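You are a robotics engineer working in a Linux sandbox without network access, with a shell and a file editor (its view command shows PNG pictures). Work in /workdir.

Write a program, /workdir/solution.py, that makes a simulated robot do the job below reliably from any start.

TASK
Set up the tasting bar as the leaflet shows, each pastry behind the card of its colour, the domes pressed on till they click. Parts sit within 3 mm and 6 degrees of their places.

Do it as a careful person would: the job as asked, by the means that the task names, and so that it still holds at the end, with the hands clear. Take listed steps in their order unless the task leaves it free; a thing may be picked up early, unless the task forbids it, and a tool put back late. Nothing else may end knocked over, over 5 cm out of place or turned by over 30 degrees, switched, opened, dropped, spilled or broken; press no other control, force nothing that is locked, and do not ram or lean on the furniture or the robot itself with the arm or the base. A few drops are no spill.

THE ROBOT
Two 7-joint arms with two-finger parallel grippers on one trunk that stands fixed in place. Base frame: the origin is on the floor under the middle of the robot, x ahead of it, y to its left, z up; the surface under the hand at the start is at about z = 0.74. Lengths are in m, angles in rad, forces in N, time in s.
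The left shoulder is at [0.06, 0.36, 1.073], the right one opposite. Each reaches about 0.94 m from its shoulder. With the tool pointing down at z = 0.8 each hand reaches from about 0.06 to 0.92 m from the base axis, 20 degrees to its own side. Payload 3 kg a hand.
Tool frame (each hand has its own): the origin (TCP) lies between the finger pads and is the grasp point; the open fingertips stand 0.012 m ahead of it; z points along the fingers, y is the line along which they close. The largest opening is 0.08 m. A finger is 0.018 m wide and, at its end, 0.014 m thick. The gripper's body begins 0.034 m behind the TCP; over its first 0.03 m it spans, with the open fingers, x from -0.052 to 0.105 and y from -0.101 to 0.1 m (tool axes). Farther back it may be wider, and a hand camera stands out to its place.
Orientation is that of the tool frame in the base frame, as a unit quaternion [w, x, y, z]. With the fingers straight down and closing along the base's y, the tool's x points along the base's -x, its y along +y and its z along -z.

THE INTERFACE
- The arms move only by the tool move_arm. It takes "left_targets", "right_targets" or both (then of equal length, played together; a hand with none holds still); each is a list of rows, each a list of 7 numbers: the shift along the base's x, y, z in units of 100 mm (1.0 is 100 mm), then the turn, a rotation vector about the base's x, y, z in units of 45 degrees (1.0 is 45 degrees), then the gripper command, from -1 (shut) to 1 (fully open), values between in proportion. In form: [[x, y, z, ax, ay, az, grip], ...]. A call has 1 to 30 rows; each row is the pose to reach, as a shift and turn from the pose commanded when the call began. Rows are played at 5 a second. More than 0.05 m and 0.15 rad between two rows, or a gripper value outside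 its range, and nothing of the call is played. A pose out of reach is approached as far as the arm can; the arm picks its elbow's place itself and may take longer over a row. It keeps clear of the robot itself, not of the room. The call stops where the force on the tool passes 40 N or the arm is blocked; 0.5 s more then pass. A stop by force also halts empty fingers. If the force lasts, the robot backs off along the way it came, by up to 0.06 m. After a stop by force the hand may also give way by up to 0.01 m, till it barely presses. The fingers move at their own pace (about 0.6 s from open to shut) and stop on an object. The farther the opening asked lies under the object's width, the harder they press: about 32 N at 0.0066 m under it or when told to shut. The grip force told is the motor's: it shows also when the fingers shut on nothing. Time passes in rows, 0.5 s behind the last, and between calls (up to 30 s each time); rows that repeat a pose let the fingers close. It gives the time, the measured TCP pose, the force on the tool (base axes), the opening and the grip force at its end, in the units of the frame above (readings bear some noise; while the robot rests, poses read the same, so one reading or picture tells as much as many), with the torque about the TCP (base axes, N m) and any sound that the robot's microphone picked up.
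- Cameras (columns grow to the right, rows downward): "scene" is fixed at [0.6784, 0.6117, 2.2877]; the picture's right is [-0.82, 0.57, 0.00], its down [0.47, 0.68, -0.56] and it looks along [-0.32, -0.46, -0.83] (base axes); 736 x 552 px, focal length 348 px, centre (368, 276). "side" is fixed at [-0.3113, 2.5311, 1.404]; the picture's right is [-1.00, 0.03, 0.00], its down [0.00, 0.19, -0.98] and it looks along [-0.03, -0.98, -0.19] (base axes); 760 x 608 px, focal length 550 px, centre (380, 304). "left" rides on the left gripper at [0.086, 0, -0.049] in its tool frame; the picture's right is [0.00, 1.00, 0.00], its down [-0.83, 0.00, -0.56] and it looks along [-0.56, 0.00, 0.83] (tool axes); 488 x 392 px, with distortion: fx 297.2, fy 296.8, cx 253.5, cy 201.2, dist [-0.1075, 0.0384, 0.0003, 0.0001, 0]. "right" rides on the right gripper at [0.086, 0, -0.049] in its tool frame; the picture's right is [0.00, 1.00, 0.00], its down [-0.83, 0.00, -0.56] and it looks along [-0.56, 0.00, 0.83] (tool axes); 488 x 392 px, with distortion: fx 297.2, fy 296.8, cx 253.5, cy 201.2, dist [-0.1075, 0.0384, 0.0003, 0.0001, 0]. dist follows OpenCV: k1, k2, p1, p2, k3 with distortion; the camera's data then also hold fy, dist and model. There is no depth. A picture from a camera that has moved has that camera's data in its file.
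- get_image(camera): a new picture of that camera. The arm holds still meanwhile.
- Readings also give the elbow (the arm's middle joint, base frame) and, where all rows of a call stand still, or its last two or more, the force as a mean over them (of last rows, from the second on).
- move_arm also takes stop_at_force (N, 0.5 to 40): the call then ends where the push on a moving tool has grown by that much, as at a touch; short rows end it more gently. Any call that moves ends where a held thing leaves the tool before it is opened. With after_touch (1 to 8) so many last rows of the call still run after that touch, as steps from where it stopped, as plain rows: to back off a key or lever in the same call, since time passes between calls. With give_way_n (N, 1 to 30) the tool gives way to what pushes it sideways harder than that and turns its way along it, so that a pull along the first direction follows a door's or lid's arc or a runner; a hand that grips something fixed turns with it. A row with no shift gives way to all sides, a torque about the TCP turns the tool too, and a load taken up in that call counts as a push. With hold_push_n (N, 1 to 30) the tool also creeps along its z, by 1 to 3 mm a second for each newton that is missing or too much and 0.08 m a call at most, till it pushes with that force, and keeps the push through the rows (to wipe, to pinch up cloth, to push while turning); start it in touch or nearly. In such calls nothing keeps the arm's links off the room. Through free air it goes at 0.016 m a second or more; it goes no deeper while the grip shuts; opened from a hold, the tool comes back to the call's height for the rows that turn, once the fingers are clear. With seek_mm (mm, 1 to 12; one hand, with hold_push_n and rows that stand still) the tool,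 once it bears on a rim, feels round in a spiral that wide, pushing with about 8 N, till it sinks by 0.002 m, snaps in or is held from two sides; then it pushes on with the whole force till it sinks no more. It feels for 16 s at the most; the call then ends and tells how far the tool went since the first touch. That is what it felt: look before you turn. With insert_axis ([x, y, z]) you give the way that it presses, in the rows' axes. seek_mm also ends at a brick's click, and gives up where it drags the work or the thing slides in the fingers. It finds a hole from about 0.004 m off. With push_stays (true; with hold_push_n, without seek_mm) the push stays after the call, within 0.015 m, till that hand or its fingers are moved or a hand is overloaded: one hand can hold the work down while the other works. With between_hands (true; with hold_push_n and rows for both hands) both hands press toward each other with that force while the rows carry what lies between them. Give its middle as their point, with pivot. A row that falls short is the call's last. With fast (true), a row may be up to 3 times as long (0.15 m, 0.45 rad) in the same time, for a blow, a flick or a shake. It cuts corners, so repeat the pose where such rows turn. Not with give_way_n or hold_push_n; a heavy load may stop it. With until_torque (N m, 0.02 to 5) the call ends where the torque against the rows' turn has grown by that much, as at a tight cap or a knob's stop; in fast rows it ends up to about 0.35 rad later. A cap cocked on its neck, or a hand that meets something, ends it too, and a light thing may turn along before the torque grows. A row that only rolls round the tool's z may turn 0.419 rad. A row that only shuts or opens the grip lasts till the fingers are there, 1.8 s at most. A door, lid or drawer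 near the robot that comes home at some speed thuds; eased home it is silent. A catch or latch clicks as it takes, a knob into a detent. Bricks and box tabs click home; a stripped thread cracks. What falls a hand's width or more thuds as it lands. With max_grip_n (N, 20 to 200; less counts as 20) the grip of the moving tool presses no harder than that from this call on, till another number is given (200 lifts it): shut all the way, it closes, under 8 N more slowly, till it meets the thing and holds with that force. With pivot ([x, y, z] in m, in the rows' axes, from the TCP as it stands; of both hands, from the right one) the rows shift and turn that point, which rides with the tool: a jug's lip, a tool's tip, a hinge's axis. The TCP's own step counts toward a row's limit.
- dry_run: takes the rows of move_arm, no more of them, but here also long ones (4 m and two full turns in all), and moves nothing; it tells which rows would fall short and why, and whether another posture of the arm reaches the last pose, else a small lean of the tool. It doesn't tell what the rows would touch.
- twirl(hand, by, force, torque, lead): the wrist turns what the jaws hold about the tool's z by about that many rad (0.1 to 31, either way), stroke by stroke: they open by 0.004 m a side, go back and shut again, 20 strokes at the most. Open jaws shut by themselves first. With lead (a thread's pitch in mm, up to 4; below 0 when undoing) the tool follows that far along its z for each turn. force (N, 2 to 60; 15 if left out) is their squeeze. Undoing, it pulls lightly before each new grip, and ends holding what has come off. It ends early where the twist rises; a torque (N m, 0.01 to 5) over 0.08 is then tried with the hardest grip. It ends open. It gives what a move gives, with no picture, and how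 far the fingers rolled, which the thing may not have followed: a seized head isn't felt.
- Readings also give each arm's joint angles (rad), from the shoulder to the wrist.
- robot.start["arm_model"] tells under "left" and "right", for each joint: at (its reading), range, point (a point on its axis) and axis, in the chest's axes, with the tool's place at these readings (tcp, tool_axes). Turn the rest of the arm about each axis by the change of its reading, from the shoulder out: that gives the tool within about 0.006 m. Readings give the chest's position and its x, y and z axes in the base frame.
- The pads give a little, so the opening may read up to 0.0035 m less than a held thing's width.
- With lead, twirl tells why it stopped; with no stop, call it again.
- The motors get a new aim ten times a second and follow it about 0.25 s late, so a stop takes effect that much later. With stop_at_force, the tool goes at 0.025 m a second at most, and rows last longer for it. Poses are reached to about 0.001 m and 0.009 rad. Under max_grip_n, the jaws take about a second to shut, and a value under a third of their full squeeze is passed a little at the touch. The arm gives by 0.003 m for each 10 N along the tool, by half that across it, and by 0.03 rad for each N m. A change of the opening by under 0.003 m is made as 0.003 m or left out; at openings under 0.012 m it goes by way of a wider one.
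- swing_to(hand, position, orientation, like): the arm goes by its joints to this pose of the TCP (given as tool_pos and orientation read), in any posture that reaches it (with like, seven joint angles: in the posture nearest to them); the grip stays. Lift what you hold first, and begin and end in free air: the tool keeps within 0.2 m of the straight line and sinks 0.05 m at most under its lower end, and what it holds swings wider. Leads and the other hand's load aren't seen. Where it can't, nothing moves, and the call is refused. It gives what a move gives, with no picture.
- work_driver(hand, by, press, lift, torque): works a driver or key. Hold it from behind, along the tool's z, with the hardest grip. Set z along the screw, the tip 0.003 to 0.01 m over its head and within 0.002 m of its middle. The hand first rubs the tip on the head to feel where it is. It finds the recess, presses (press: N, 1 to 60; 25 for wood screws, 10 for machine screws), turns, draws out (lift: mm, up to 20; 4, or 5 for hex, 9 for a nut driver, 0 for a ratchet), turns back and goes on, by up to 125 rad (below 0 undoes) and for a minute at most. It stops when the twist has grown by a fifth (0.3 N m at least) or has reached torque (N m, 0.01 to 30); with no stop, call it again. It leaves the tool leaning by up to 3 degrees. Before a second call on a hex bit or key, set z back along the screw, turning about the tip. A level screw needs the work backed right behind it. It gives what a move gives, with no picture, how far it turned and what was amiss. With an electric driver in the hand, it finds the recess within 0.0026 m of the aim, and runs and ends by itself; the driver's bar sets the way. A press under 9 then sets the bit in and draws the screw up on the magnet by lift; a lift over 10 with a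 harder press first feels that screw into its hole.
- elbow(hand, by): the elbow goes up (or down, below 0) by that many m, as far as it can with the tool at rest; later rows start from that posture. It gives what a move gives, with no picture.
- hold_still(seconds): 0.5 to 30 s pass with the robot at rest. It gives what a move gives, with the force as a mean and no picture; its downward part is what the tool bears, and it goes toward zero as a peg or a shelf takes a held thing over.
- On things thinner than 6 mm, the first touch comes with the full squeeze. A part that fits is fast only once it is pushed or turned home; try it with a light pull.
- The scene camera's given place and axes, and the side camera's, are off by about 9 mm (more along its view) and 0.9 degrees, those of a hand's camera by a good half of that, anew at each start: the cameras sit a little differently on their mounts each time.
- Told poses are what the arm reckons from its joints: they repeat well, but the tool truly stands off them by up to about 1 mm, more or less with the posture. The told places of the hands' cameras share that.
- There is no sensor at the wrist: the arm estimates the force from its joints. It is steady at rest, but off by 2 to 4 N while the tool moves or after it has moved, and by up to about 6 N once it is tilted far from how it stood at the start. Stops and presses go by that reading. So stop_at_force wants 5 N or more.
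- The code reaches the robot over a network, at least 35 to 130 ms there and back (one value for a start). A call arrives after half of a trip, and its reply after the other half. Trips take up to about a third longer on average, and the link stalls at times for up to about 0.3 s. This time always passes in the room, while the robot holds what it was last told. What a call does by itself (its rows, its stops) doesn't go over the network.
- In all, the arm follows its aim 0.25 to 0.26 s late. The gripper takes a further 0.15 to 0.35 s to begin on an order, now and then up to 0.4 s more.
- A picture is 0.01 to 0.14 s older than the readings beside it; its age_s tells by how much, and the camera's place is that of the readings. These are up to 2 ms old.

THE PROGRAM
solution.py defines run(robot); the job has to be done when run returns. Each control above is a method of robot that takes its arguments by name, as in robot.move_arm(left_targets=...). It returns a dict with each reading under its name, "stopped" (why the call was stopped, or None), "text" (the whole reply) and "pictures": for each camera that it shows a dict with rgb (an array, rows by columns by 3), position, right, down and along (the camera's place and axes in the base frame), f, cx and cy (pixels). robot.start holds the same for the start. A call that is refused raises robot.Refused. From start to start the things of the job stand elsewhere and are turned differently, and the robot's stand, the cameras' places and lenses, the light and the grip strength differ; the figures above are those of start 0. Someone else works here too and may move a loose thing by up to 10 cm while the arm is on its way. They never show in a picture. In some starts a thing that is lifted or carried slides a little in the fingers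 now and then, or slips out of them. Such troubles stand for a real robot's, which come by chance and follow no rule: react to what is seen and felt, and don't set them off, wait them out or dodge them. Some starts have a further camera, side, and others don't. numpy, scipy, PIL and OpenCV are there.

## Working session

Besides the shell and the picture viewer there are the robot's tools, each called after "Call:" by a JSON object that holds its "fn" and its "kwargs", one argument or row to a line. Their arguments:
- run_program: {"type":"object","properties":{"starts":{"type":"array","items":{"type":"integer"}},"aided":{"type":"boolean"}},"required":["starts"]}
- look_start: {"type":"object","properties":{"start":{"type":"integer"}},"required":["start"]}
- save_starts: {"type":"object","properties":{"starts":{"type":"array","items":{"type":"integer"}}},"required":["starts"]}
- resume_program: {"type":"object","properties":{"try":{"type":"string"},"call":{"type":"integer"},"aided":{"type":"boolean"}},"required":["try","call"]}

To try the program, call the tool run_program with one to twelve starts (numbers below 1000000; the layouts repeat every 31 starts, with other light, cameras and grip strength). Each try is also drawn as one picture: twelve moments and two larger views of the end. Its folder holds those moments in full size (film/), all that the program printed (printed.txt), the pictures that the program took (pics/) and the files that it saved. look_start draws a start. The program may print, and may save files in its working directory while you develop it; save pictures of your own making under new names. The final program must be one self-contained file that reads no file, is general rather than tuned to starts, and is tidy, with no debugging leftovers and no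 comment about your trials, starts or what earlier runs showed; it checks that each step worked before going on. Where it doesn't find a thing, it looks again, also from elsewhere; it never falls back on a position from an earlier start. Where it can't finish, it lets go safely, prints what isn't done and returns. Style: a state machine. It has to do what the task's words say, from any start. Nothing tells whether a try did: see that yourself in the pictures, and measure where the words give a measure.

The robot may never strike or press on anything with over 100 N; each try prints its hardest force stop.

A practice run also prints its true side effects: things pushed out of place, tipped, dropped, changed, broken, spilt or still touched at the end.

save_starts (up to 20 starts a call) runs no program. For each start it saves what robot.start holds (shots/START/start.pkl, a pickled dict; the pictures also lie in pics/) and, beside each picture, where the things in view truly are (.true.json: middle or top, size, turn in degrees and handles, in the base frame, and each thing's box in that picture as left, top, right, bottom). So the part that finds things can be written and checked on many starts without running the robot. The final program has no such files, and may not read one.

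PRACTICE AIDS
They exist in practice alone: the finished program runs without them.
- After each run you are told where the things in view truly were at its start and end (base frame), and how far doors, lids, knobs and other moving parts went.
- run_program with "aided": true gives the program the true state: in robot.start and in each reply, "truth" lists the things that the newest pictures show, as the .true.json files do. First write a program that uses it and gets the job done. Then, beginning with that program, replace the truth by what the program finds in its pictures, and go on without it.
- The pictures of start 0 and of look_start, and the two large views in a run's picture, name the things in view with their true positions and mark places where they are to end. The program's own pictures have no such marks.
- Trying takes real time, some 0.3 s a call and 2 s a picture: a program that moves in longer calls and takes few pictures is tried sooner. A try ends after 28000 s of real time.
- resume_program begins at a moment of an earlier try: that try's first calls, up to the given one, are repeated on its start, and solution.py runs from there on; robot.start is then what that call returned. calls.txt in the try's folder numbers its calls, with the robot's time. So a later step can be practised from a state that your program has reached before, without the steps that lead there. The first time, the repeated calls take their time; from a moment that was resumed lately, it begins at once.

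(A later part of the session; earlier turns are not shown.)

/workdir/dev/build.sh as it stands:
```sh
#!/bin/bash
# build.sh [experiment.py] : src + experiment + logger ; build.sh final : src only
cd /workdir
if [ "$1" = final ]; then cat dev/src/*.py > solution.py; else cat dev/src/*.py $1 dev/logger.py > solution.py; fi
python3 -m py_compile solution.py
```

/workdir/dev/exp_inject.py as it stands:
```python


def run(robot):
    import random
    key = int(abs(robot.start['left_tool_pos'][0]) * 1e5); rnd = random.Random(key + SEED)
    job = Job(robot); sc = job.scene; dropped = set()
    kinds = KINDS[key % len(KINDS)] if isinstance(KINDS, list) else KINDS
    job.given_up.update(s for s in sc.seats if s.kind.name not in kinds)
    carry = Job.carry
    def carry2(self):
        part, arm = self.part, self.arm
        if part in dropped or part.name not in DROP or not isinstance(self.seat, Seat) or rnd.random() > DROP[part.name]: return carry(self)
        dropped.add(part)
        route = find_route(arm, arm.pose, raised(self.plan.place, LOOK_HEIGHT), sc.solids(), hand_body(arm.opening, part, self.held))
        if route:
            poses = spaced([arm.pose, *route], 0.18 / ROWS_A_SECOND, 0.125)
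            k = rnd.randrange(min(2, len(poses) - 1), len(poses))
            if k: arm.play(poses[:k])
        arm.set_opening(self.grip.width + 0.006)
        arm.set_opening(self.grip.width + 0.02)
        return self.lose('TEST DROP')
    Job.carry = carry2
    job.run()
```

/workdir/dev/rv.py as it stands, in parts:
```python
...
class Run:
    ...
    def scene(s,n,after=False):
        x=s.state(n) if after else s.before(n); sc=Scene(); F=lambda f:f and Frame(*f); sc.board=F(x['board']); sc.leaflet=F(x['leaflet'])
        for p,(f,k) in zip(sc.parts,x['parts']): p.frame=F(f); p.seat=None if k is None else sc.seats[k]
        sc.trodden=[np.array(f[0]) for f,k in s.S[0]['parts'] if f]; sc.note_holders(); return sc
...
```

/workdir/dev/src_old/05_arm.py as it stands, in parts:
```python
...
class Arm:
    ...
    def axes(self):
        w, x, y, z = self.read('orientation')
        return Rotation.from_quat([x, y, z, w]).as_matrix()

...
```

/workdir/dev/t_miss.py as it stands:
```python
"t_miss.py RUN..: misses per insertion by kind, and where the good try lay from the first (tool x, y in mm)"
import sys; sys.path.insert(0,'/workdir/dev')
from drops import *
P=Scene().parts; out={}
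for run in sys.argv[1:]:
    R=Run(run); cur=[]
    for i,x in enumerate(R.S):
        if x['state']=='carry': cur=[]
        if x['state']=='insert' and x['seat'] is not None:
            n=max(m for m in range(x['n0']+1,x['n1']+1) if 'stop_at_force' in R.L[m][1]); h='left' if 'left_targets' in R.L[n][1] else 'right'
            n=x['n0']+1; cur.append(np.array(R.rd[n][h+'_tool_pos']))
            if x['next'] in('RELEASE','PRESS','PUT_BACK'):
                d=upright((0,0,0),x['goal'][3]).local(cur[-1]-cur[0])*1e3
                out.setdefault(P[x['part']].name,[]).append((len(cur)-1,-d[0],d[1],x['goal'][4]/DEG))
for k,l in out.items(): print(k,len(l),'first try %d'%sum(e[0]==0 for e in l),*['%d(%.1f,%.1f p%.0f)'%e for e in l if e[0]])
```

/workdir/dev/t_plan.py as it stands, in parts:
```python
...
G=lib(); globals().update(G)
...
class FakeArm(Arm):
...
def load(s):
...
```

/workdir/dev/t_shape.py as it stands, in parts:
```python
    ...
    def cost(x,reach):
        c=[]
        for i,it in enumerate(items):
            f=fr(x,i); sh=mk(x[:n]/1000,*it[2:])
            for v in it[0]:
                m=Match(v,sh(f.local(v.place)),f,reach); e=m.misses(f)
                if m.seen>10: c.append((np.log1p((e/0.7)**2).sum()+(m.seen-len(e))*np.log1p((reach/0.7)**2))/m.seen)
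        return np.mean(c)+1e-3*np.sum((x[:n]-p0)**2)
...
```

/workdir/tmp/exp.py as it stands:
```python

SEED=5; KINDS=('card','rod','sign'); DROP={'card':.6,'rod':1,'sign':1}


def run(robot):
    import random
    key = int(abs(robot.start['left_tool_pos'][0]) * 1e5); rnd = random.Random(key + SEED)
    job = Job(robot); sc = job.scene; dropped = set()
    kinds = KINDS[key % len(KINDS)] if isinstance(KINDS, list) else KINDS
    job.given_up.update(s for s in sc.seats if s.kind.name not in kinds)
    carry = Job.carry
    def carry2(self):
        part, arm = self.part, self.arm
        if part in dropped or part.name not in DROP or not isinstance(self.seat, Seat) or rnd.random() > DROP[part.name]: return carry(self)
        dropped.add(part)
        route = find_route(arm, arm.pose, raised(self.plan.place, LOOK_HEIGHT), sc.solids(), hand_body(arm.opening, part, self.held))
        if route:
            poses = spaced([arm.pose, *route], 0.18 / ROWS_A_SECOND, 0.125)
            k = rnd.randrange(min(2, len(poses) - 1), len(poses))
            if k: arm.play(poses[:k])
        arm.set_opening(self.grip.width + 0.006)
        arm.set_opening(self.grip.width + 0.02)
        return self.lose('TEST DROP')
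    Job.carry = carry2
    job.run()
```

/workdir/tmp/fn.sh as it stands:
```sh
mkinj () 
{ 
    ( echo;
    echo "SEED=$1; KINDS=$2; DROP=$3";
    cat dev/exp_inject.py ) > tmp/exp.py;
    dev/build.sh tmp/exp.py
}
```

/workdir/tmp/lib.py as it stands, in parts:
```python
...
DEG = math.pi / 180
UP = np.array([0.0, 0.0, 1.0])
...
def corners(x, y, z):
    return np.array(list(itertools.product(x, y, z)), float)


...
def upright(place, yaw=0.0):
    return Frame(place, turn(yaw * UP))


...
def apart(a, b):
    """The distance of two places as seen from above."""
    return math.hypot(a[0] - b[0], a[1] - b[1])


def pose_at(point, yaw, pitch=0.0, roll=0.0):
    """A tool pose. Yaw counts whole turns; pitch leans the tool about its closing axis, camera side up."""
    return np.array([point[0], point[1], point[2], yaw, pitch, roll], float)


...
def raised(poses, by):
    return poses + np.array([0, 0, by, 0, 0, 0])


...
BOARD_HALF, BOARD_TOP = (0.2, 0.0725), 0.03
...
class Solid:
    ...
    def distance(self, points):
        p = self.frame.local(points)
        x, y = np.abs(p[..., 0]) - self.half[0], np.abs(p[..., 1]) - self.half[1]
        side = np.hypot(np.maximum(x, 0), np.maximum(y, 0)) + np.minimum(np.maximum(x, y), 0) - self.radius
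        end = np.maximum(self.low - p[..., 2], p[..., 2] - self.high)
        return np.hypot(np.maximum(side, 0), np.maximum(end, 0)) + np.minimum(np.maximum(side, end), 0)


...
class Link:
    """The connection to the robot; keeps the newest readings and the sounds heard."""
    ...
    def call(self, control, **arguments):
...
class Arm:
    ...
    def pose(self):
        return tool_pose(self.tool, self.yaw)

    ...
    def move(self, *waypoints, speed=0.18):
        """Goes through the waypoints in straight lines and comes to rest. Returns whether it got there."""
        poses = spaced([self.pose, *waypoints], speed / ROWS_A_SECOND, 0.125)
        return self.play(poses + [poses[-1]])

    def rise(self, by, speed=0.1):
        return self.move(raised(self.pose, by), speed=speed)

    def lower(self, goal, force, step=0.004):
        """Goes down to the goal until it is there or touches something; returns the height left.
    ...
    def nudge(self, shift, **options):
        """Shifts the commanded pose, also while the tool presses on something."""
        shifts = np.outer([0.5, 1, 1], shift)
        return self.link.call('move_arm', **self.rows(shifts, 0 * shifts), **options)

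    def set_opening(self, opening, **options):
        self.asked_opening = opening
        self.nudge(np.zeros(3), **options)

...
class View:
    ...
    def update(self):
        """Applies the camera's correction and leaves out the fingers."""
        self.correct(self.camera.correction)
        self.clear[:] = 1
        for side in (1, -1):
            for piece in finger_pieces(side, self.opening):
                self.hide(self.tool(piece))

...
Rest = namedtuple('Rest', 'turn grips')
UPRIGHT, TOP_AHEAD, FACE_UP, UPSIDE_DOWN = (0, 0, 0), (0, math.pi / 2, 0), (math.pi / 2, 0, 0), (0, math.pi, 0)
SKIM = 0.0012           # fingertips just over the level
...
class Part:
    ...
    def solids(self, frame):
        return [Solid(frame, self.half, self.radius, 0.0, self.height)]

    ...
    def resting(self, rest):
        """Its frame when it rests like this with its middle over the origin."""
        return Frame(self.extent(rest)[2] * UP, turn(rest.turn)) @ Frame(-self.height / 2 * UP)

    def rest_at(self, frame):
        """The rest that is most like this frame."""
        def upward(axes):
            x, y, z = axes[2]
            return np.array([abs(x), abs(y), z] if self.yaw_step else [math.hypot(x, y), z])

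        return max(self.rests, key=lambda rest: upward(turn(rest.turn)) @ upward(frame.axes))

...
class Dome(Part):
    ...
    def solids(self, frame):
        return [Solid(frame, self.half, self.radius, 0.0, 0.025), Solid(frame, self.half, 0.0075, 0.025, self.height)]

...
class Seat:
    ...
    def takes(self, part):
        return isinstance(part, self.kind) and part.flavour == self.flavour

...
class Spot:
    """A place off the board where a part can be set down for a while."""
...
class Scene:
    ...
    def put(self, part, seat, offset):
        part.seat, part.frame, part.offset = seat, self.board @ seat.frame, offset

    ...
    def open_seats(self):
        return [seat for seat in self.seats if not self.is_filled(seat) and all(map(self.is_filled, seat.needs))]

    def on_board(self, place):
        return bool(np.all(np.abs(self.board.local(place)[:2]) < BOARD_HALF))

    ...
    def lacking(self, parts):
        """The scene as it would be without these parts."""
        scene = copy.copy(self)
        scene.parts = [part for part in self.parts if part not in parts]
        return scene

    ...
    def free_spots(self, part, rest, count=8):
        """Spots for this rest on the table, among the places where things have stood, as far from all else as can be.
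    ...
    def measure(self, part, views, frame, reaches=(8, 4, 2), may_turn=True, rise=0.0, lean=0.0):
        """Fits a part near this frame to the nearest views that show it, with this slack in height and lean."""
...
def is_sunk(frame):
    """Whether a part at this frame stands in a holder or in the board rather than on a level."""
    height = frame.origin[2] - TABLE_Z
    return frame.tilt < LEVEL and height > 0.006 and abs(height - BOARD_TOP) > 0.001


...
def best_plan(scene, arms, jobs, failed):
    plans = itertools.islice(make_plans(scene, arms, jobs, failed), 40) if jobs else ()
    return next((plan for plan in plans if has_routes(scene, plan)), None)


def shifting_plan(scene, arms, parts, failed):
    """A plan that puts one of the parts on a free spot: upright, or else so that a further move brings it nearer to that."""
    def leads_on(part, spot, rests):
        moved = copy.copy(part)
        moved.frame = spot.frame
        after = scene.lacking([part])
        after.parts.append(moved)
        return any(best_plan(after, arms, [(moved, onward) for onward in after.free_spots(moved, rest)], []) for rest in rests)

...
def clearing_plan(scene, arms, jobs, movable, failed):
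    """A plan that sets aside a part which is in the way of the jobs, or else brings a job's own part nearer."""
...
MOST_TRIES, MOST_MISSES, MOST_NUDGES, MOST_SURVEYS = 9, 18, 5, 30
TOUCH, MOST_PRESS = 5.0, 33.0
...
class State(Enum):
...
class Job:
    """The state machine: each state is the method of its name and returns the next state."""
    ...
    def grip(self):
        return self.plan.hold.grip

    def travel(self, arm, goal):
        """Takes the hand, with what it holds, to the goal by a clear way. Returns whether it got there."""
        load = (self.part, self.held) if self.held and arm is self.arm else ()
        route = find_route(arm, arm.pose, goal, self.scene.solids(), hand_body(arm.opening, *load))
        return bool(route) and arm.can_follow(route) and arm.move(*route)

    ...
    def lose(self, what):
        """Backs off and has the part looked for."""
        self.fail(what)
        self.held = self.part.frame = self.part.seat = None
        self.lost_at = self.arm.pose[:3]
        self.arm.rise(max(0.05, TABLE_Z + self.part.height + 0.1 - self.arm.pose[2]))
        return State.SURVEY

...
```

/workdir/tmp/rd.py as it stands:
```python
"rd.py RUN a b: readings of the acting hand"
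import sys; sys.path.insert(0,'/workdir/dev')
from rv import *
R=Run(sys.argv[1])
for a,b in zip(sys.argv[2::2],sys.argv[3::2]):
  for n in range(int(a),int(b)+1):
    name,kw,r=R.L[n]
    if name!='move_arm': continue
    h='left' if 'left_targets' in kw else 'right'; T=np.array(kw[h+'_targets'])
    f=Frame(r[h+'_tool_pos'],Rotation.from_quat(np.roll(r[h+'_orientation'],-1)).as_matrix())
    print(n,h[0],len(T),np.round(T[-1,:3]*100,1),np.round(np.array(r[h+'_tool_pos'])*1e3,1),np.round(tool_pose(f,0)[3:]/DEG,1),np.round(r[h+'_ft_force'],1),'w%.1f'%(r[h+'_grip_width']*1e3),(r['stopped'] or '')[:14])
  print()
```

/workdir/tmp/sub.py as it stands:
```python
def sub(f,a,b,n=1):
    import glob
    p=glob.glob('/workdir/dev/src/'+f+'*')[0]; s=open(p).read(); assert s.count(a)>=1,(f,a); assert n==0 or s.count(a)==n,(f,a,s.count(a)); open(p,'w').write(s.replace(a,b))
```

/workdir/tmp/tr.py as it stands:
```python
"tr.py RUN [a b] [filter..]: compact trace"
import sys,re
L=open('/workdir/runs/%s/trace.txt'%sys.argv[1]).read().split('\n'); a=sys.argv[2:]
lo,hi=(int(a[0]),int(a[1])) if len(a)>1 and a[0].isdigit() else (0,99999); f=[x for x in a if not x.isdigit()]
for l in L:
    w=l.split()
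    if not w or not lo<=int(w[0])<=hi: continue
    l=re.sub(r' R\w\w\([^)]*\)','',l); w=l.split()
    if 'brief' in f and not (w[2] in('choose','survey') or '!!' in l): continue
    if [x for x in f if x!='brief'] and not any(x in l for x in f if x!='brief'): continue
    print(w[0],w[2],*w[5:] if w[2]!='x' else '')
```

```bash
cd /workdir && python3 - <<'E'
import sys; sys.path.insert(0,'tmp')
from sub import sub
sub('25',"'card', (0.025, 0.0015), 0.036, 0.01, 0.018, 0.012","'card', (0.025, 0.0015), 0.036, 0.0105, 0.018, 0.012")
sub('50',"fit = scene.measure(part, [view], part.frame, may_turn=False)\n","fit = scene.measure(part, [view], part.frame, may_turn=False, rise=0.0005)\n")
sub('50',"""        left = arm.lower(goal, TOUCH + 1, 0.002) if seat.depth else arm.lower(raised(goal, -0.006), TOUCH, 0.001)
""","""        beyond = 0.0 if part.is_soft else 0.02      # all but a soft part are lowered until they touch
        left = arm.lower(raised(goal, -beyond), TOUCH + 1, 0.002 if seat.depth else 0.001) - beyond
""")
sub('30',"""        below = {seat for own""","""        if is_sunk(frame) and self.on_board(frame.origin) and not any(
                apart(self.board(seat.frame.origin), frame.origin) < 0.012 for seat in self.seats if seat.kind.sunk):
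            return False
        below = {seat for own""")
E
cat > tmp/body.py <<'E'
def run(robot):
    global MOST_SURVEYS
    import random; rnd=random.Random(1); MOST_SURVEYS=999
    job=Job(robot); sc=job.scene; job.given_up.update(s for s in sc.seats if s.kind.name!='card' or s.flavour!='green'); N=[0]; dropped=[]
    carry,insert=Job.carry,Job.insert; out=open('stand.txt','w')
    def truth(arm):
        r=job.link.call('get_image',camera=arm.name); T=[t for t in r['truth'] if 'green flav' in t['name']]; return T[0] if T else None
    def carry2(self):
        part,arm=self.part,self.arm; self.tries.clear()
        if not isinstance(self.seat,Seat): return carry(self)
        spot=sc.free_spots(part,part.rests[0])[0].frame.origin; p=arm.pose
        if not self.travel(arm,pose_at((spot[0],spot[1],.86),p[3],20*DEG)): self.travel(arm,raised(self.plan.place,.08))
        arm.set_opening(self.grip.width+.02); return self.lose('drop')
    def insert2(self):
        arm,part,seat=self.arm,self.part,self.seat
        if seat.frame.tilt>.5 or abs(self.goal[4])<.5: return insert(self)
        goal=self.goal; first=True
        while N[0]<40:
            N[0]+=1; v=N[0]%4; lean=0 if first else rnd.choice((-2.5,-1.2,0,1.2,2.5)); g=goal+[0,0,0,0,lean*DEG,0]
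            arm.move(raised(g,.006)); arm.lower(raised(g,-.02),TOUCH,.001); z0=arm.pose[2]
            if v: arm.nudge((0,.0006,.0015,.0006)[v]*UP)
            dz=arm.pose[2]-z0; pitch=arm.pose[4]; t0=truth(arm)
            if v==3: arm.set_opening(.0525)
            arm.set_opening(.059); t1=truth(arm); ok=bool(t1) and t1['tilt']<3
            side=t1 and t0 and (np.array(t1['centre'])-t0['centre'])@upright((0,0,0),goal[3]).axes[:,0]
            print('V%d'%v,'first'*first,'lean',lean,'tilt',t0 and t0['tilt'],'dz %.1f'%(dz*1e3),'OK' if ok else 'FELL %s'%(side and round(side*1e3)),file=out,flush=True); first=False
            if not ok: self.held=None; return self.lose('fell')
            arm.move(raised(goal,z0-goal[2])); arm.set_opening(0,max_grip_n=20); goal=arm.pose; arm.rise(.008)
        return State.FINISH
    Job.carry,Job.insert=carry2,insert2
    job.run()
E
dev/build.sh tmp/body.py
```

```text
(no output)
```

Call:
{"fn": "run_program", "kwargs": {
  "starts": [0,19],
  "aided": true
}}

```text
start 0: the program ran to its end; ended at 705 s after 463 calls; force stops 0; side effects: none; picture: runs/030_start0/film.png
truly, at the start (base frame, m): tasting board middle [0.648, 0.052, 0.755], turned -90.0 degrees; sample cup middle [0.699, 0.501, 0.75], turned 54.0 degrees; green bakpia pastry middle [0.82, 0.29, 0.756], turned 91.0 degrees; green flavour card middle [0.804, -0.166, 0.768], turned -97.0 degrees; sample cup middle [0.568, 0.457, 0.75], turned -9.0 degrees; yellow bakpia pastry middle [0.818, 0.41, 0.756], turned 91.0 degrees; yellow flavour card middle [0.784, -0.325, 0.768], turned -97.0 degrees; sample cup middle [0.623, 0.37, 0.75], turned 118.0 degrees; purple bakpia pastry middle [0.821, 0.23, 0.756], turned 91.0 degrees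; purple flavour card middle [0.814, -0.087, 0.768], turned -97.0 degrees; sample cup middle [0.417, 0.438, 0.75], turned 79.0 degrees; brown bakpia pastry middle [0.819, 0.35, 0.756], turned 91.0 degrees; brown flavour card middle [0.794, -0.246, 0.768], turned -97.0 degrees; sign rod middle [0.776, 0.082, 0.813], turned 82.0 degrees; sign rod middle [0.766, 0.013, 0.813], turned 82.0 degrees; tasting sign middle [0.442, 0.218, 0.762], turned -84.0 degrees
truly, at the end (base frame, m): tasting board middle [0.648, 0.052, 0.755], turned -90.0 degrees; sample cup middle [0.699, 0.501, 0.75], turned 54.0 degrees; green bakpia pastry middle [0.82, 0.29, 0.756], turned 91.0 degrees; green flavour card middle [0.622, -0.164, 0.76], turned -139.0 degrees; sample cup middle [0.568, 0.457, 0.75], turned -9.0 degrees; yellow bakpia pastry middle [0.818, 0.41, 0.756], turned 91.0 degrees; yellow flavour card middle [0.784, -0.325, 0.768], turned -97.0 degrees; sample cup middle [0.623, 0.37, 0.75], turned 118.0 degrees; purple bakpia pastry middle [0.821, 0.23, 0.756], turned 91.0 degrees; purple flavour card middle [0.814, -0.087, 0.768], turned -97.0 degrees; sample cup middle [0.417, 0.438, 0.75], turned 79.0 degrees; brown bakpia pastry middle [0.819, 0.35, 0.756], turned 91.0 degrees; brown flavour card middle [0.794, -0.246, 0.768], turned -97.0 degrees; sign rod middle [0.776, 0.082, 0.813], turned 82.0 degrees; sign rod middle [0.766, 0.013, 0.813], turned 82.0 degrees; tasting sign middle [0.442, 0.218, 0.762], turned -84.0 degrees
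green card: slipped out
green card: drop
green card: fell
green card: fell
green card: fell
Not done: cup
Not done: cup
Not done: cup
Not done: cup
Not done: green pastry
Not done: yellow pastry
Not done: purple pastry
Not done: brown pastry
Not done: dome
Not done: dome
Not done: dome
Not done: dome
Not done: green card
Not done: yellow card
Not done: purple card
Not done: brown card
Not done: toothpick pot
Not done: rod
Not done: rod
Not done: sign

start 19: the program ran to its end; ended at 4928 s after 3232 calls; force stops 0; side effects: none; picture: runs/030_start19/film.png
truly, at the start (base frame, m): tasting board middle [0.608, 0.188, 0.755], turned -91.0 degrees; sample cup middle [0.66, 0.447, 0.75], turned 97.0 degrees; green bakpia pastry middle [0.756, 0.357, 0.756], turned 85.0 degrees; green flavour card middle [0.78, -0.04, 0.768], turned -90.0 degrees; sample cup middle [0.894, 0.332, 0.75], turned 179.0 degrees; yellow bakpia pastry middle [0.766, 0.476, 0.756], turned 85.0 degrees; yellow flavour card middle [0.78, -0.2, 0.768], turned -90.0 degrees; sample cup middle [0.372, 0.548, 0.75], turned 140.0 degrees; purple bakpia pastry middle [0.751, 0.297, 0.756], turned 85.0 degrees; purple flavour card middle [0.78, 0.04, 0.768], turned -90.0 degrees; sample cup middle [0.379, 0.263, 0.75], turned -148.0 degrees; brown bakpia pastry middle [0.761, 0.417, 0.756], turned 85.0 degrees; brown flavour card middle [0.78, -0.12, 0.768], turned -90.0 degrees; sign rod middle [0.741, 0.197, 0.813], turned 105.0 degrees; sign rod middle [0.759, 0.129, 0.813], turned 105.0 degrees; tasting sign middle [0.504, 0.161, 0.762], turned -89.0 degrees
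truly, at the end (base frame, m): tasting board middle [0.613, 0.187, 0.755], turned -93.0 degrees; sample cup middle [0.66, 0.447, 0.75], turned 97.0 degrees; green bakpia pastry middle [0.756, 0.357, 0.756], turned 85.0 degrees; green flavour card middle [0.581, 0.374, 0.788], turned 177.0 degrees; sample cup middle [0.894, 0.332, 0.75], turned 179.0 degrees; yellow bakpia pastry middle [0.766, 0.476, 0.756], turned 85.0 degrees; yellow flavour card middle [0.78, -0.2, 0.768], turned -90.0 degrees; sample cup middle [0.372, 0.548, 0.75], turned 140.0 degrees; purple bakpia pastry middle [0.751, 0.297, 0.756], turned 85.0 degrees; purple flavour card middle [0.78, 0.04, 0.768], turned -90.0 degrees; sample cup middle [0.379, 0.263, 0.75], turned -148.0 degrees; brown bakpia pastry middle [0.761, 0.417, 0.756], turned 85.0 degrees; brown flavour card middle [0.78, -0.12, 0.768], turned -90.0 degrees; sign rod middle [0.741, 0.197, 0.813], turned 105.0 degrees; sign rod middle [0.759, 0.129, 0.813], turned 105.0 degrees; tasting sign middle [0.504, 0.161, 0.762], turned -89.0 degrees
green card: drop
green card: fell
green card: fell
green card: fell
green card: fell
green card: fell
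green card: fell
green card: fell
green card: fell
green card: fell
green card: fell
green card: fell
green card: fell
green card: fell
green card: fell
green card: fell
green card: fell
green card: slipped out
green card: fell
green card: fell
green card: fell
green card: fell
green card: fell
green card: fell
green card: fell
green card: fell
green card: not between the fingers
green card: fell
green card: fell
green card: fell
green card: fell
green card: fell
green card: fell
Not done: cup
Not done: cup
Not done: cup
Not done: cup
Not done: green pastry
Not done: yellow pastry
Not done: purple pastry
Not done: brown pastry
Not done: dome
Not done: dome
Not done: dome
Not done: dome
Not done: green card
Not done: yellow card
Not done: purple card
Not done: brown card
Not done: toothpick pot
Not done: rod
Not done: rod
Not done: sign
```

```bash
cd /workdir; cat runs/030_start0/stand.txt; echo; cat runs/030_start19/stand.txt; python3 tmp/tr.py 030_start0 | cut -c1-150 | sed -n 1,14p
```

```text
V1 first lean 0 tilt 1 dz 0.0 FELL 21
V2 first lean 0 tilt 4 dz 1.0 FELL -18
V3 first lean 0 tilt 1 dz 0.0 FELL 31

V1 first lean 0 tilt 0 dz 0.0 OK
V2  lean -1.2 tilt 1 dz 1.0 FELL 20
V3 first lean 0 tilt 5 dz 0.0 FELL -49
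V0 first lean 0 tilt 0 dz 0.0 FELL -41
V1 first lean 0 tilt 1 dz 0.0 FELL -40
V2 first lean 0 tilt 0 dz 1.5 FELL 20
V3 first lean 0 tilt 0 dz 0.0 OK
V0  lean 2.5 tilt 4 dz 0.0 FELL 18
V1 first lean 0 tilt 0 dz 0.0 OK
V2  lean -2.5 tilt 3 dz 0.8 FELL -43
V3 first lean 0 tilt 0 dz 0.0 FELL -42
V0 first lean 0 tilt 1 dz 0.0 FELL 20
V1 first lean 0 tilt 0 dz 0.0 OK
V2  lean 0 tilt 0 dz 0.8 FELL 19
V3 first lean 0 tilt 0 dz 0.0 OK
V0  lean -2.5 tilt 3 dz 0.0 FELL -41
V1 first lean 0 tilt 1 dz 0.0 FELL 20
V2 first lean 0 tilt 1 dz 1.7 FELL 19
V3 first lean 0 tilt 0 dz 0.0 OK
V0  lean 1.2 tilt 2 dz 0.0 FELL 19
V1 first lean 0 tilt 1 dz 0.0 FELL -44
V2 first lean 0 tilt 1 dz 1.2 FELL -41
V3 first lean 0 tilt 0 dz 0.0 FELL 20
V0 first lean 0 tilt 0 dz 0.0 FELL 20
V1 first lean 0 tilt 0 dz 0.0 FELL 20
V2 first lean 0 tilt 1 dz 1.3 FELL -42
V3 first lean 0 tilt 0 dz 0.0 OK
V0  lean 1.2 tilt 0 dz 0.0 FELL -43
V1 first lean 0 tilt 0 dz 0.0 OK
V2  lean 1.2 tilt 1 dz 1.3 FELL 19
V3 first lean 0 tilt 1 dz 0.0 FELL 21
V0 first lean 0 tilt 0 dz 0.0 FELL -40
V1 first lean 0 tilt 0 dz 0.0 OK
V2  lean 1.2 tilt 2 dz 1.0 FELL 20
V3 first lean 0 tilt 0 dz 0.0 OK
V0  lean -1.2 tilt 1 dz 0.0 FELL 20
V1 first lean 0 tilt 4 dz 0.0 FELL -43
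V2 first lean 0 tilt 0 dz 0.9 FELL 20
V3 first lean 0 tilt 0 dz 0.0 FELL 19
V0 first lean 0 tilt 2 dz 0.0 FELL -42
0 survey None None Rcal(0.99 1995) Rcal(0.99 1623) missing
48 choose green_card r cost 6 yaw -7>0 pitch 0 Seat
48 approach green_card r M(0.4,0.3 1.00 106)
52 grasp green_card r M(-0.4,0.1 0.98 102) H(0.0,0.0 p0.0 y0.0 0.35 42) !!slipped out
60 survey green_card r missing
112 choose green_card r cost 6 yaw 173>180 pitch 10 Seat
112 approach green_card r M(-0.8,-0.2 1.00 109)
116 grasp green_card r M(0.1,-0.0 0.99 105) H(1.8,0.0 p-1.7 y-0.6 0.93 128)
127 survey green_card r missing
183 choose green_card r cost 15 yaw 76>90 pitch 10 Spot
183 approach green_card r M(-0.2,0.7 1.00 148)
187 grasp green_card r M(-0.3,-0.2 0.98 142) H(0.1,-0.0 p-0.3 y0.1 0.98 108)
195 carry green_card r
197 aim green_card r H(0.1,0.0 p0.0 y0.0 0.98 109) H(0.0,0.0 p0.0 y0.0 0.97 107)
```

```bash
cd /workdir
python3 - <<'E'
import sys; sys.path.insert(0,'tmp')
from sub import sub
sub('25','''# point, the tool's yaw to the part, the grasp point's shift from the middle along the tool's x, and a cost.
Grip = namedtuple('Grip', 'opening width tips yaw shift cost', defaults=(0.0, 0.0, 0.0))''',
'''# point, the tool's yaw to the part, the grasp point's shift from the middle along the tool's x, a cost, and the
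# pitches of the tool that may be used, in degrees.
PITCHES = (0, 10, -10, 20, -20, 28, 35, 42, 48, -42, -48)
Grip = namedtuple('Grip', 'opening width tips yaw shift cost pitches', defaults=(0.0, 0.0, 0.0, PITCHES))''')
sub('25',"Rest(FACE_UP, [Grip(0.062, 0.05, SKIM, -90 * DEG, -0.012)]","Rest(FACE_UP, [Grip(0.062, 0.05, SKIM, -90 * DEG, -0.014, pitches=(56, 63, 70))]")
sub('25',"""    flip_cost = 0.0         # of setting""","""    stands_free = True      # it stays upright when it is set down on a level
    flip_cost = 0.0         # of setting""")
sub('25',"yaw_step, play, grip_force, flip_cost = 10 * DEG, 0.003, 20.0, 20.0","yaw_step, play, grip_force, stands_free, flip_cost = 10 * DEG, 0.003, 20.0, False, 20.0")
sub('40','''PITCHES = np.array([0, 10, -10, 20, -20, 28, 35, 42, 48, -42, -48]) * DEG
MOST_PITCH, MOST_ROLL = 56 * DEG, 25 * DEG''','''EASY_PITCH, MOST_PITCH, MOST_ROLL = 48 * DEG, 74 * DEG, 25 * DEG''')
sub('40',"    for grip, pitch in itertools.product(rest.grips, PITCHES):\n","    for grip, pitch in ((grip, pitch * DEG) for grip in rest.grips for pitch in grip.pitches):\n")
sub('40',"             + 3 * np.clip(1 - eases, 0, 1) ** 2 + np.abs(poses[:, 5]) / (5 * DEG))","             + 3 * np.clip(1 - eases, 0, 1) ** 2 + (np.abs(poses[:, 5]) + np.maximum(np.abs(poses[:, 4]) - EASY_PITCH, 0)) / (5 * DEG))")
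sub('40','''    """A plan that puts one of the parts on a free spot: upright, or else so that a further move brings it nearer to that."""
''','''    """A plan that sets one of the parts down upright, or else so that a further move brings it nearer to that."""
    def jobs_for(scene, part, rest):
        if rest.turn == UPRIGHT and not part.stands_free:
            return [(part, seat) for seat in scene.open_seats() if seat.takes(part)]
        return [(part, spot) for spot in scene.free_spots(part, rest)]

''')
sub('40',"any(best_plan(after, arms, [(moved, onward) for onward in after.free_spots(moved, rest)], []) for rest in rests)","any(best_plan(after, arms, jobs_for(after, moved, rest), []) for rest in rests)")
sub('40','''            jobs = [(part, spot) for spot in scene.free_spots(part, rest)]
            for _ in range(8):
                plan = best_plan(scene, arms, jobs, failed)
                if not plan:
                    break
                if not step or leads_on(part, plan.seat, part.rests[:step]):
                    return plan
                jobs.remove((part, plan.seat))
    return None
''','''            jobs = jobs_for(scene, part, rest)
            while plan := best_plan(scene, arms, jobs, failed):
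                if not step or leads_on(part, plan.seat, part.rests[:step]):
                    return plan
                jobs.remove((part, plan.seat))
    return None


def next_plan(scene, arms, jobs, failed):
    """A plan that brings one of the jobs on; parts that have fallen come first."""
    fallen = list(dict.fromkeys(part for part, _ in jobs if part.is_askew))
    return shifting_plan(scene, arms, fallen, failed) or best_plan(scene, arms, [job for job in jobs if job[0] not in fallen], failed)
''')
sub('40',"plan = best_plan(scene.lacking(group), arms, jobs, failed) and","plan = next_plan(scene.lacking(group), arms, jobs, failed) and")
sub('50','''        fallen = list(dict.fromkeys(part for part, _ in jobs if part.is_askew))
        jobs = [(part, seat) for part, seat in jobs if part not in fallen]
        plan = shifting_plan(scene, self.arms, fallen, self.failed_plans) or best_plan(scene, self.arms, jobs, self.failed_plans)
        if jobs and not plan:
            movable = [part for part in loose if not isinstance(part, Card)]
            plan = clearing_plan(scene, self.arms, jobs, movable, self.failed_plans)
''','''        plan = next_plan(scene, self.arms, jobs, self.failed_plans)
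        if jobs and not plan:
            plan = clearing_plan(scene, self.arms, jobs, [part for part in loose if part.stands_free], self.failed_plans)
''')
sub('30',"LEDGES = corners((-0.186, 0.186), (-0.042, 0.042), [BOARD_TOP])","LEDGES = corners((-0.186, 0.186), (-0.046, 0.046), [BOARD_TOP])")
sub('30','''        """Where the part can be put back: where it stands now, or on the table."""
        home = [] if part.is_askew or self.on_board(part.frame.origin) else [Spot(part.frame, part.sunk * is_sunk(part.frame))]
        return home + self.free_spots(part, part.rest_at(part.frame), 3)
''','''        """Where the part can be put back: where it is now, or elsewhere on the table."""
        home = [Spot(part.frame, part.sunk * is_sunk(part.frame))]
        others = self.free_spots(part, part.rest_at(part.frame), 3)[:6]
        return others + home if part.is_askew or self.on_board(part.frame.origin) else home + others
''')
E
cat dev/t_plan.py | head -40
```

```text
import sys,time; sys.path.insert(0,'/workdir/dev')
from runs import *
G=lib(); globals().update(G)
scenes=pickle.load(open('/workdir/tmp/scenes.pkl','rb'))
TN={'cup':'cup','pastry':'bak','card':'flav','toothpick pot':'pot','rod':'rod','sign':'tasting sign','dome':'dome'}
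class FakeArm(Arm):
    pose=None
def load(s):
    sc=Scene()
    if s in scenes:
        d=scenes[s]; sc.board=upright(*d['board']); sc.leaflet=upright(*d['leaflet'])
        for p,f in zip(sc.parts,d['parts']): p.frame=upright(*f)
    else:
        T=truth(s); B=[t for t in T if 'board' in t['name']][0]; sc.board=upright((*B['centre'][:2],.74),B['yaw']*DEG)
        for p in sc.parts:
            t=[t for t in T if TN[p.name] in t['name'] and (p.flavour or '') in t['name']]
            if t: T.remove(t[0]); p.frame=like(upright((*t[0]['centre'][:2],.74+p.stands_at),t[0]['yaw']*DEG),FACING_ROBOT)
        c=np.array([p.frame.origin for p in sc.parts if isinstance(p,Card) and p.frame]); sc.leaflet=upright((c[:,0].max()+.05,c[:,1].mean(),.74),-90*DEG)
    sc.trodden=[p.frame.origin for p in sc.parts if p.frame]
    sc.note_holders(); return sc
if __name__=='__main__':
  for s in map(int,sys.argv[1:]) if sys.argv[1:] else range(31):
    sc=load(s); t0=time.time()
    class R: start=pickle.load(open(f'/workdir/shots/{s}/start.pkl','rb'))
    link=Link(R); arms=[FakeArm(link,'left'),FakeArm(link,'right')]
    for a in arms: a.pose=a.park
    o=[]; seats=sc.seats; relays=0
    for kind,group in itertools.groupby(seats,key=lambda s:s.kind):
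        group=list(group); line=kind.name[:2]+':'
        while group:
            loose=[p for p in sc.parts if p.frame and not p.seat]
            jobs=[(p,se) for se in group for p in loose if se.takes(p)]
            if not jobs: break
            pl=best_plan(sc,arms,jobs,[])
            if not pl and relays<5: pl=clearing_plan(sc,arms,jobs,[p for p in loose if not isinstance(p,Card)],[]); relays+=1
            if not pl: line+=' FAIL(%s)'%(','.join({str(j[0])[:3] for j in jobs})); break
            line+=' %s%s'%(pl.arm.name[0],'%d'%round(pl.pick[4]/DEG) if abs(pl.pick[4])>.01 else '')+('[%.0f]'%pl.cost if pl.cost>12 else '')
            if isinstance(pl.seat,Spot): pl.part.frame=pl.seat.frame; line+='<%s %.2f %.2f>'%(pl.part.name[:3],*pl.seat.frame.origin[:2])
            else: sc.put(pl.part,pl.seat,np.zeros(3)); group.remove(pl.seat)
            for a in arms: a.pose=raised(pl.place,.06) if a is pl.arm else a.park
```

```bash
cd /workdir && python3 - <<'E'
import sys; sys.path.insert(0,'tmp')
from sub import sub
sub('40','''            while plan := best_plan(scene, arms, jobs, failed):
                if not step or leads_on(part, plan.seat, part.rests[:step]):
                    return plan
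                jobs.remove((part, plan.seat))
''','''            plan = best_plan(scene, arms, jobs, failed)
            if plan and step:
                plan = best_plan(scene, arms, [job for job in jobs if leads_on(*job, part.rests[:step])], failed)
            if plan:
                return plan
''')
E
cat > dev/t_lying.py <<'E'
"t_lying.py KIND REST layouts..: a part lies somewhere on its way; simulate the chain of plans"
import sys,time,random; sys.path.insert(0,'/workdir/dev')
from t_plan import *
kind=G[sys.argv[1]]; k=int(sys.argv[2]); good=0; n=0
for s in map(int,sys.argv[3:]) if sys.argv[3:] else range(31):
    rnd=random.Random(s); sc=load(s); t0=time.time()
    class R: start=pickle.load(open(f'/workdir/shots/{s}/start.pkl','rb'))
    link=Link(R); arms=[FakeArm(link,'left'),FakeArm(link,'right')]
    for a in arms: a.pose=a.park
    seat=rnd.choice([x for x in sc.seats if x.kind is kind]); part=next(p for p in sc.parts if seat.takes(p))
    for x in sc.seats[:sc.seats.index(seat)]: sc.put(next(p for p in sc.parts if x.takes(p) and not p.seat and p is not part),x,np.zeros(3))
    if not part.frame: continue
    a,b=part.frame.origin,sc.board(seat.frame.origin); rest=part.rests[k]
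    for _ in range(500):
        at=a+(b-a)*rnd.random()+[rnd.gauss(0,.04),rnd.gauss(0,.04),0]; at[2]=.74+.03*sc.on_board(at); f=upright(at,rnd.random()*6.28)@part.resting(rest)
        P=np.vstack([x.hull for x in part.solids(f)]); P=np.vstack([P.mean(0)+t*(P-P.mean(0)) for t in (0,.3,.6,1)])+.001*UP
        if all(x.distance(P).min()>0 for x in sc.solids(but=part)): break
    part.frame=f; part.is_askew=True; line='%d %s'%(s,'B' if at[2]>.75 else 'T'); n+=1
    for _ in range(7):
        jobs=[(part,seat)]; pl=next_plan(sc,arms,jobs,[]) or clearing_plan(sc,arms,jobs,[p for p in sc.parts if p.frame and not p.seat and p.stands_free],[])
        if not pl: line+=' FAIL'; break
        line+=' %s%s%d>%d[%.0f]'%(pl.part.name[:3]+':' if pl.part is not part else '',pl.arm.name[0],round(pl.pick[4]/DEG),round(pl.place[4]/DEG),pl.cost)
        if isinstance(pl.seat,Seat): good+=1; break
        pl.part.frame=pl.seat.frame; pl.part.is_askew=pl.seat.frame.tilt>.1; line+='L' if sc.on_board(pl.seat.frame.origin) else ''
    print(line,'%.0fs'%(time.time()-t0),flush=True)
print(good,'of',n)
E
dev/build.sh final; (python3 dev/t_lying.py Card 1 $(seq 0 14) > tmp/o1 2>&1 & python3 dev/t_lying.py Card 1 $(seq 15 30) > tmp/o2 2>&1; wait); cat tmp/o1 tmp/o2
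```

```text
0 T r10>10[21]L r70>-20[43] 7s
1 B r56>-34[38] 0s
2 B l-10>-10[21]L r56>-34[34] 8s
3 B r10>10[21]L r63>-27[38] 7s
4 T rod:l0>0[4] r-10>-10[20]L r70>-20[43] 19s
5 T too:l0>0[2] r20>20[22]L r63>-27[39] 14s
6 B r10>10[20]L r56>-34[39] 8s
7 B l20>20[24]L r63>-27[38] 7s
8 B r20>20[20]L r70>-20[41] 7s
9 B r10>10[20]L r70>-20[44] 7s
10 B r10>10[19]L r56>-34[35] 9s
11 B l-10>-10[22]L l56>-34[36] 7s
12 T r10>10[21]L r63>-27[40] 6s
13 B r-10>-10[21]L l56>-34[36] 6s
14 B l0>0[20]L r56>-34[36] 8s
15 of 15
15 B FAIL 4s
16 B l-10>-10[20]L r70>-20[42] 6s
17 B r70>-20[42] 0s
18 T r-10>-10[20]L r63>-27[39] 6s
19 B FAIL 48s
20 T r10>10[19]L r56>-34[35] 7s
21 B r20>20[19]L r56>-34[40] 5s
22 T r-10>-10[20]L r63>-27[39] 6s
23 T l0>0[23]L l70>-20[43] 4s
24 B r-10>-10[20]L r70>-20[43] 6s
25 B r-10>-10[19]L r70>-20[43] 7s
26 B FAIL 4s
27 B r63>-27[38] 0s
28 B l0>0[21]L r56>-34[35] 8s
29 B r0>0[20]L r70>-20[43] 7s
30 B r10>10[19]L l56>-34[37] 7s
13 of 16
```

```bash
cd /workdir && . tmp/fn.sh; mkinj 7 "('cup','pastry','dome','card','toothpick pot','rod','sign')" "{'card':.7,'pastry':.5,'toothpick pot':1,'sign':1,'cup':.25,'dome':.25}"
```

```text
(no output)
```

Call:
{"fn": "run_program", "kwargs": {
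  "starts": [2,7,10],
  "aided": true
}}

```text
start 2: the program ran to its end; ended at 2663 s after 1572 calls; force stops 0; side effects: none; picture: runs/031_start2/film.png
truly, at the start (base frame, m): tasting board middle [0.621, -0.016, 0.755], turned -90.0 degrees; sample cup middle [0.466, 0.227, 0.75], turned 11.0 degrees; green bakpia pastry middle [0.823, 0.225, 0.756], turned 91.0 degrees; green flavour card middle [0.788, -0.225, 0.768], turned -89.0 degrees; sample cup middle [0.632, 0.279, 0.75], turned -129.0 degrees; yellow bakpia pastry middle [0.822, 0.345, 0.756], turned 91.0 degrees; yellow flavour card middle [0.79, -0.385, 0.768], turned -89.0 degrees; sample cup middle [0.617, 0.451, 0.75], turned 38.0 degrees; purple bakpia pastry middle [0.824, 0.165, 0.756], turned 91.0 degrees; purple flavour card middle [0.786, -0.145, 0.768], turned -89.0 degrees; sample cup middle [0.425, 0.348, 0.75], turned -85.0 degrees; brown bakpia pastry middle [0.822, 0.285, 0.756], turned 91.0 degrees; brown flavour card middle [0.789, -0.305, 0.768], turned -89.0 degrees; sign rod middle [0.78, 0.048, 0.813], turned 84.0 degrees; sign rod middle [0.772, -0.021, 0.813], turned 84.0 degrees; tasting sign middle [0.508, 0.05, 0.762], turned -96.0 degrees
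truly, at the end (base frame, m): tasting board middle [0.621, -0.016, 0.755], turned -90.0 degrees; sample cup middle [0.62, 0.129, 0.772], turned 12.0 degrees; green bakpia pastry middle [0.619, 0.129, 0.779], turned 94.0 degrees; green flavour card middle [0.755, -0.233, 0.753], turned -89.0 degrees; sample cup middle [0.621, -0.027, 0.772], turned -123.0 degrees; yellow bakpia pastry middle [0.62, 0.051, 0.779], turned 94.0 degrees; yellow flavour card middle [0.569, 0.05, 0.776], turned 90.0 degrees; sample cup middle [0.62, 0.051, 0.772], turned 37.0 degrees; purple bakpia pastry middle [0.622, -0.027, 0.779], turned 93.0 degrees; purple flavour card middle [0.569, -0.028, 0.776], turned 90.0 degrees; sample cup middle [0.622, -0.106, 0.772], turned -80.0 degrees; brown bakpia pastry middle [0.607, -0.094, 0.794], turned 95.0 degrees; sign rod middle [0.681, 0.084, 0.821], turned 79.0 degrees; sign rod middle [0.677, -0.118, 0.82], turned 66.0 degrees; tasting sign middle [0.665, 0.01, 0.81], turned -80.0 degrees; toothpick pot middle [0.622, -0.182, 0.788], turned 43.0 degrees
cup: TEST DROP
purple pastry: TEST DROP
brown pastry: TEST DROP
brown card: TEST DROP
green card: TEST DROP
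yellow card: TEST DROP
yellow card: slipped out
purple card: TEST DROP
brown card: not where it was
toothpick pot: TEST DROP
sign: TEST DROP
Not done: brown pastry
Not done: dome
Not done: green card
Not done: brown card
Not done: rod
Not done: sign

start 7: the program ran to its end; ended at 4506 s after 3142 calls; force stops 0; side effects: none; picture: runs/031_start7/film.png
truly, at the start (base frame, m): tasting board middle [0.633, 0.052, 0.755], turned -89.0 degrees; sample cup middle [0.357, 0.306, 0.75], turned 157.0 degrees; green bakpia pastry middle [0.836, 0.26, 0.756], turned 63.0 degrees; green flavour card middle [0.771, -0.127, 0.768], turned -87.0 degrees; sample cup middle [0.584, 0.373, 0.75], turned 119.0 degrees; yellow bakpia pastry middle [0.891, 0.367, 0.756], turned 63.0 degrees; yellow flavour card middle [0.779, -0.287, 0.768], turned -87.0 degrees; sample cup middle [0.45, 0.043, 0.75], turned 164.0 degrees; purple bakpia pastry middle [0.809, 0.207, 0.756], turned 63.0 degrees; purple flavour card middle [0.767, -0.047, 0.768], turned -87.0 degrees; sample cup middle [0.404, 0.216, 0.75], turned 26.0 degrees; brown bakpia pastry middle [0.863, 0.314, 0.756], turned 63.0 degrees; brown flavour card middle [0.775, -0.207, 0.768], turned -87.0 degrees; sign rod middle [0.748, 0.11, 0.813], turned 95.0 degrees; sign rod middle [0.754, 0.04, 0.813], turned 95.0 degrees; tasting sign middle [0.515, 0.016, 0.762], turned -91.0 degrees
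truly, at the end (base frame, m): tasting board middle [0.633, 0.052, 0.755], turned -89.0 degrees; sample cup middle [0.634, -0.037, 0.772], turned 160.0 degrees; green bakpia pastry middle [0.631, 0.197, 0.779], turned 64.0 degrees; green flavour card middle [0.673, 0.086, 0.78], turned -64.0 degrees; sample cup middle [0.631, 0.197, 0.772], turned 120.0 degrees; yellow bakpia pastry middle [0.632, 0.12, 0.779], turned 65.0 degrees; yellow flavour card middle [0.541, 0.071, 0.741], turned -91.0 degrees; sample cup middle [0.634, 0.042, 0.772], turned 164.0 degrees; purple bakpia pastry middle [0.634, 0.043, 0.779], turned 75.0 degrees; purple flavour card middle [0.675, 0.011, 0.771], turned -113.0 degrees; sample cup middle [0.632, 0.12, 0.772], turned 27.0 degrees; brown bakpia pastry middle [0.635, -0.036, 0.779], turned 65.0 degrees; brown flavour card middle [0.584, -0.038, 0.776], turned -89.0 degrees; sign rod middle [0.685, 0.154, 0.819], turned 97.0 degrees; sign rod middle [0.69, -0.047, 0.819], turned 97.0 degrees; tasting sign middle [0.482, 0.04, 0.749], turned -88.0 degrees
purple pastry: TEST DROP
dome: TEST DROP
dome: TEST DROP
green card: TEST DROP
yellow card: TEST DROP
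yellow card: not between the fingers
yellow card: not between the fingers
yellow card: not where it was
yellow card: not between the fingers
purple card: TEST DROP
toothpick pot: TEST DROP
toothpick pot: slipped out
toothpick pot: did not stay where it was set down
toothpick pot: does not go in
toothpick pot: does not go in
toothpick pot: does not go in
toothpick pot: does not go in
toothpick pot: does not go in
sign: TEST DROP
Not done: dome
Not done: green card
Not done: yellow card
Not done: purple card
Not done: toothpick pot
Not done: sign

start 10: the program ran to its end; ended at 2494 s after 1650 calls; force stops 0; side effects: none; picture: runs/031_start10/film.png
truly, at the start (base frame, m): tasting board middle [0.574, -0.008, 0.755], turned -97.0 degrees; sample cup middle [0.811, 0.459, 0.75], turned 5.0 degrees; green bakpia pastry middle [0.749, 0.207, 0.756], turned 91.0 degrees; green flavour card middle [0.722, -0.158, 0.768], turned -89.0 degrees; sample cup middle [0.874, 0.236, 0.75], turned 154.0 degrees; yellow bakpia pastry middle [0.746, 0.327, 0.756], turned 91.0 degrees; yellow flavour card middle [0.723, -0.318, 0.768], turned -89.0 degrees; sample cup middle [0.482, 0.357, 0.75], turned -43.0 degrees; purple bakpia pastry middle [0.75, 0.147, 0.756], turned 91.0 degrees; purple flavour card middle [0.721, -0.078, 0.768], turned -89.0 degrees; sample cup middle [0.63, 0.419, 0.75], turned -102.0 degrees; brown bakpia pastry middle [0.747, 0.267, 0.756], turned 91.0 degrees; brown flavour card middle [0.722, -0.238, 0.768], turned -89.0 degrees; sign rod middle [0.78, 0.055, 0.813], turned 90.0 degrees; sign rod middle [0.78, -0.015, 0.813], turned 90.0 degrees; tasting sign middle [0.363, 0.01, 0.762], turned -109.0 degrees
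truly, at the end (base frame, m): tasting board middle [0.575, -0.008, 0.755], turned -97.0 degrees; sample cup middle [0.574, -0.018, 0.772], turned 8.0 degrees; green bakpia pastry middle [0.592, 0.137, 0.779], turned 88.0 degrees; green flavour card middle [0.615, 0.009, 0.771], turned -75.0 degrees; sample cup middle [0.564, -0.095, 0.772], turned 156.0 degrees; yellow bakpia pastry middle [0.584, 0.06, 0.779], turned 91.0 degrees; yellow flavour card middle [0.7, -0.271, 0.758], turned -90.0 degrees; sample cup middle [0.583, 0.059, 0.772], turned -41.0 degrees; purple bakpia pastry middle [0.574, -0.018, 0.779], turned 95.0 degrees; purple flavour card middle [0.66, -0.062, 0.741], turned -96.0 degrees; sample cup middle [0.593, 0.137, 0.772], turned -98.0 degrees; brown bakpia pastry middle [0.564, -0.095, 0.779], turned 96.0 degrees; brown flavour card middle [0.513, -0.09, 0.776], turned -97.0 degrees; sign rod middle [0.617, -0.113, 0.819], turned 93.0 degrees; sign rod middle [0.641, 0.085, 0.819], turned 94.0 degrees; tasting sign middle [0.426, 0.001, 0.749], turned -89.0 degrees
cup: not where it was
yellow pastry: TEST DROP
brown pastry: TEST DROP
green card: TEST DROP
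purple card: TEST DROP
purple card: not where it was
purple card: not between the fingers
purple card: not where it was
yellow card: not between the fingers
brown card: TEST DROP
yellow card: TEST DROP
toothpick pot: TEST DROP
sign: TEST DROP
Not done: green card
Not done: yellow card
Not done: purple card
Not done: sign
```

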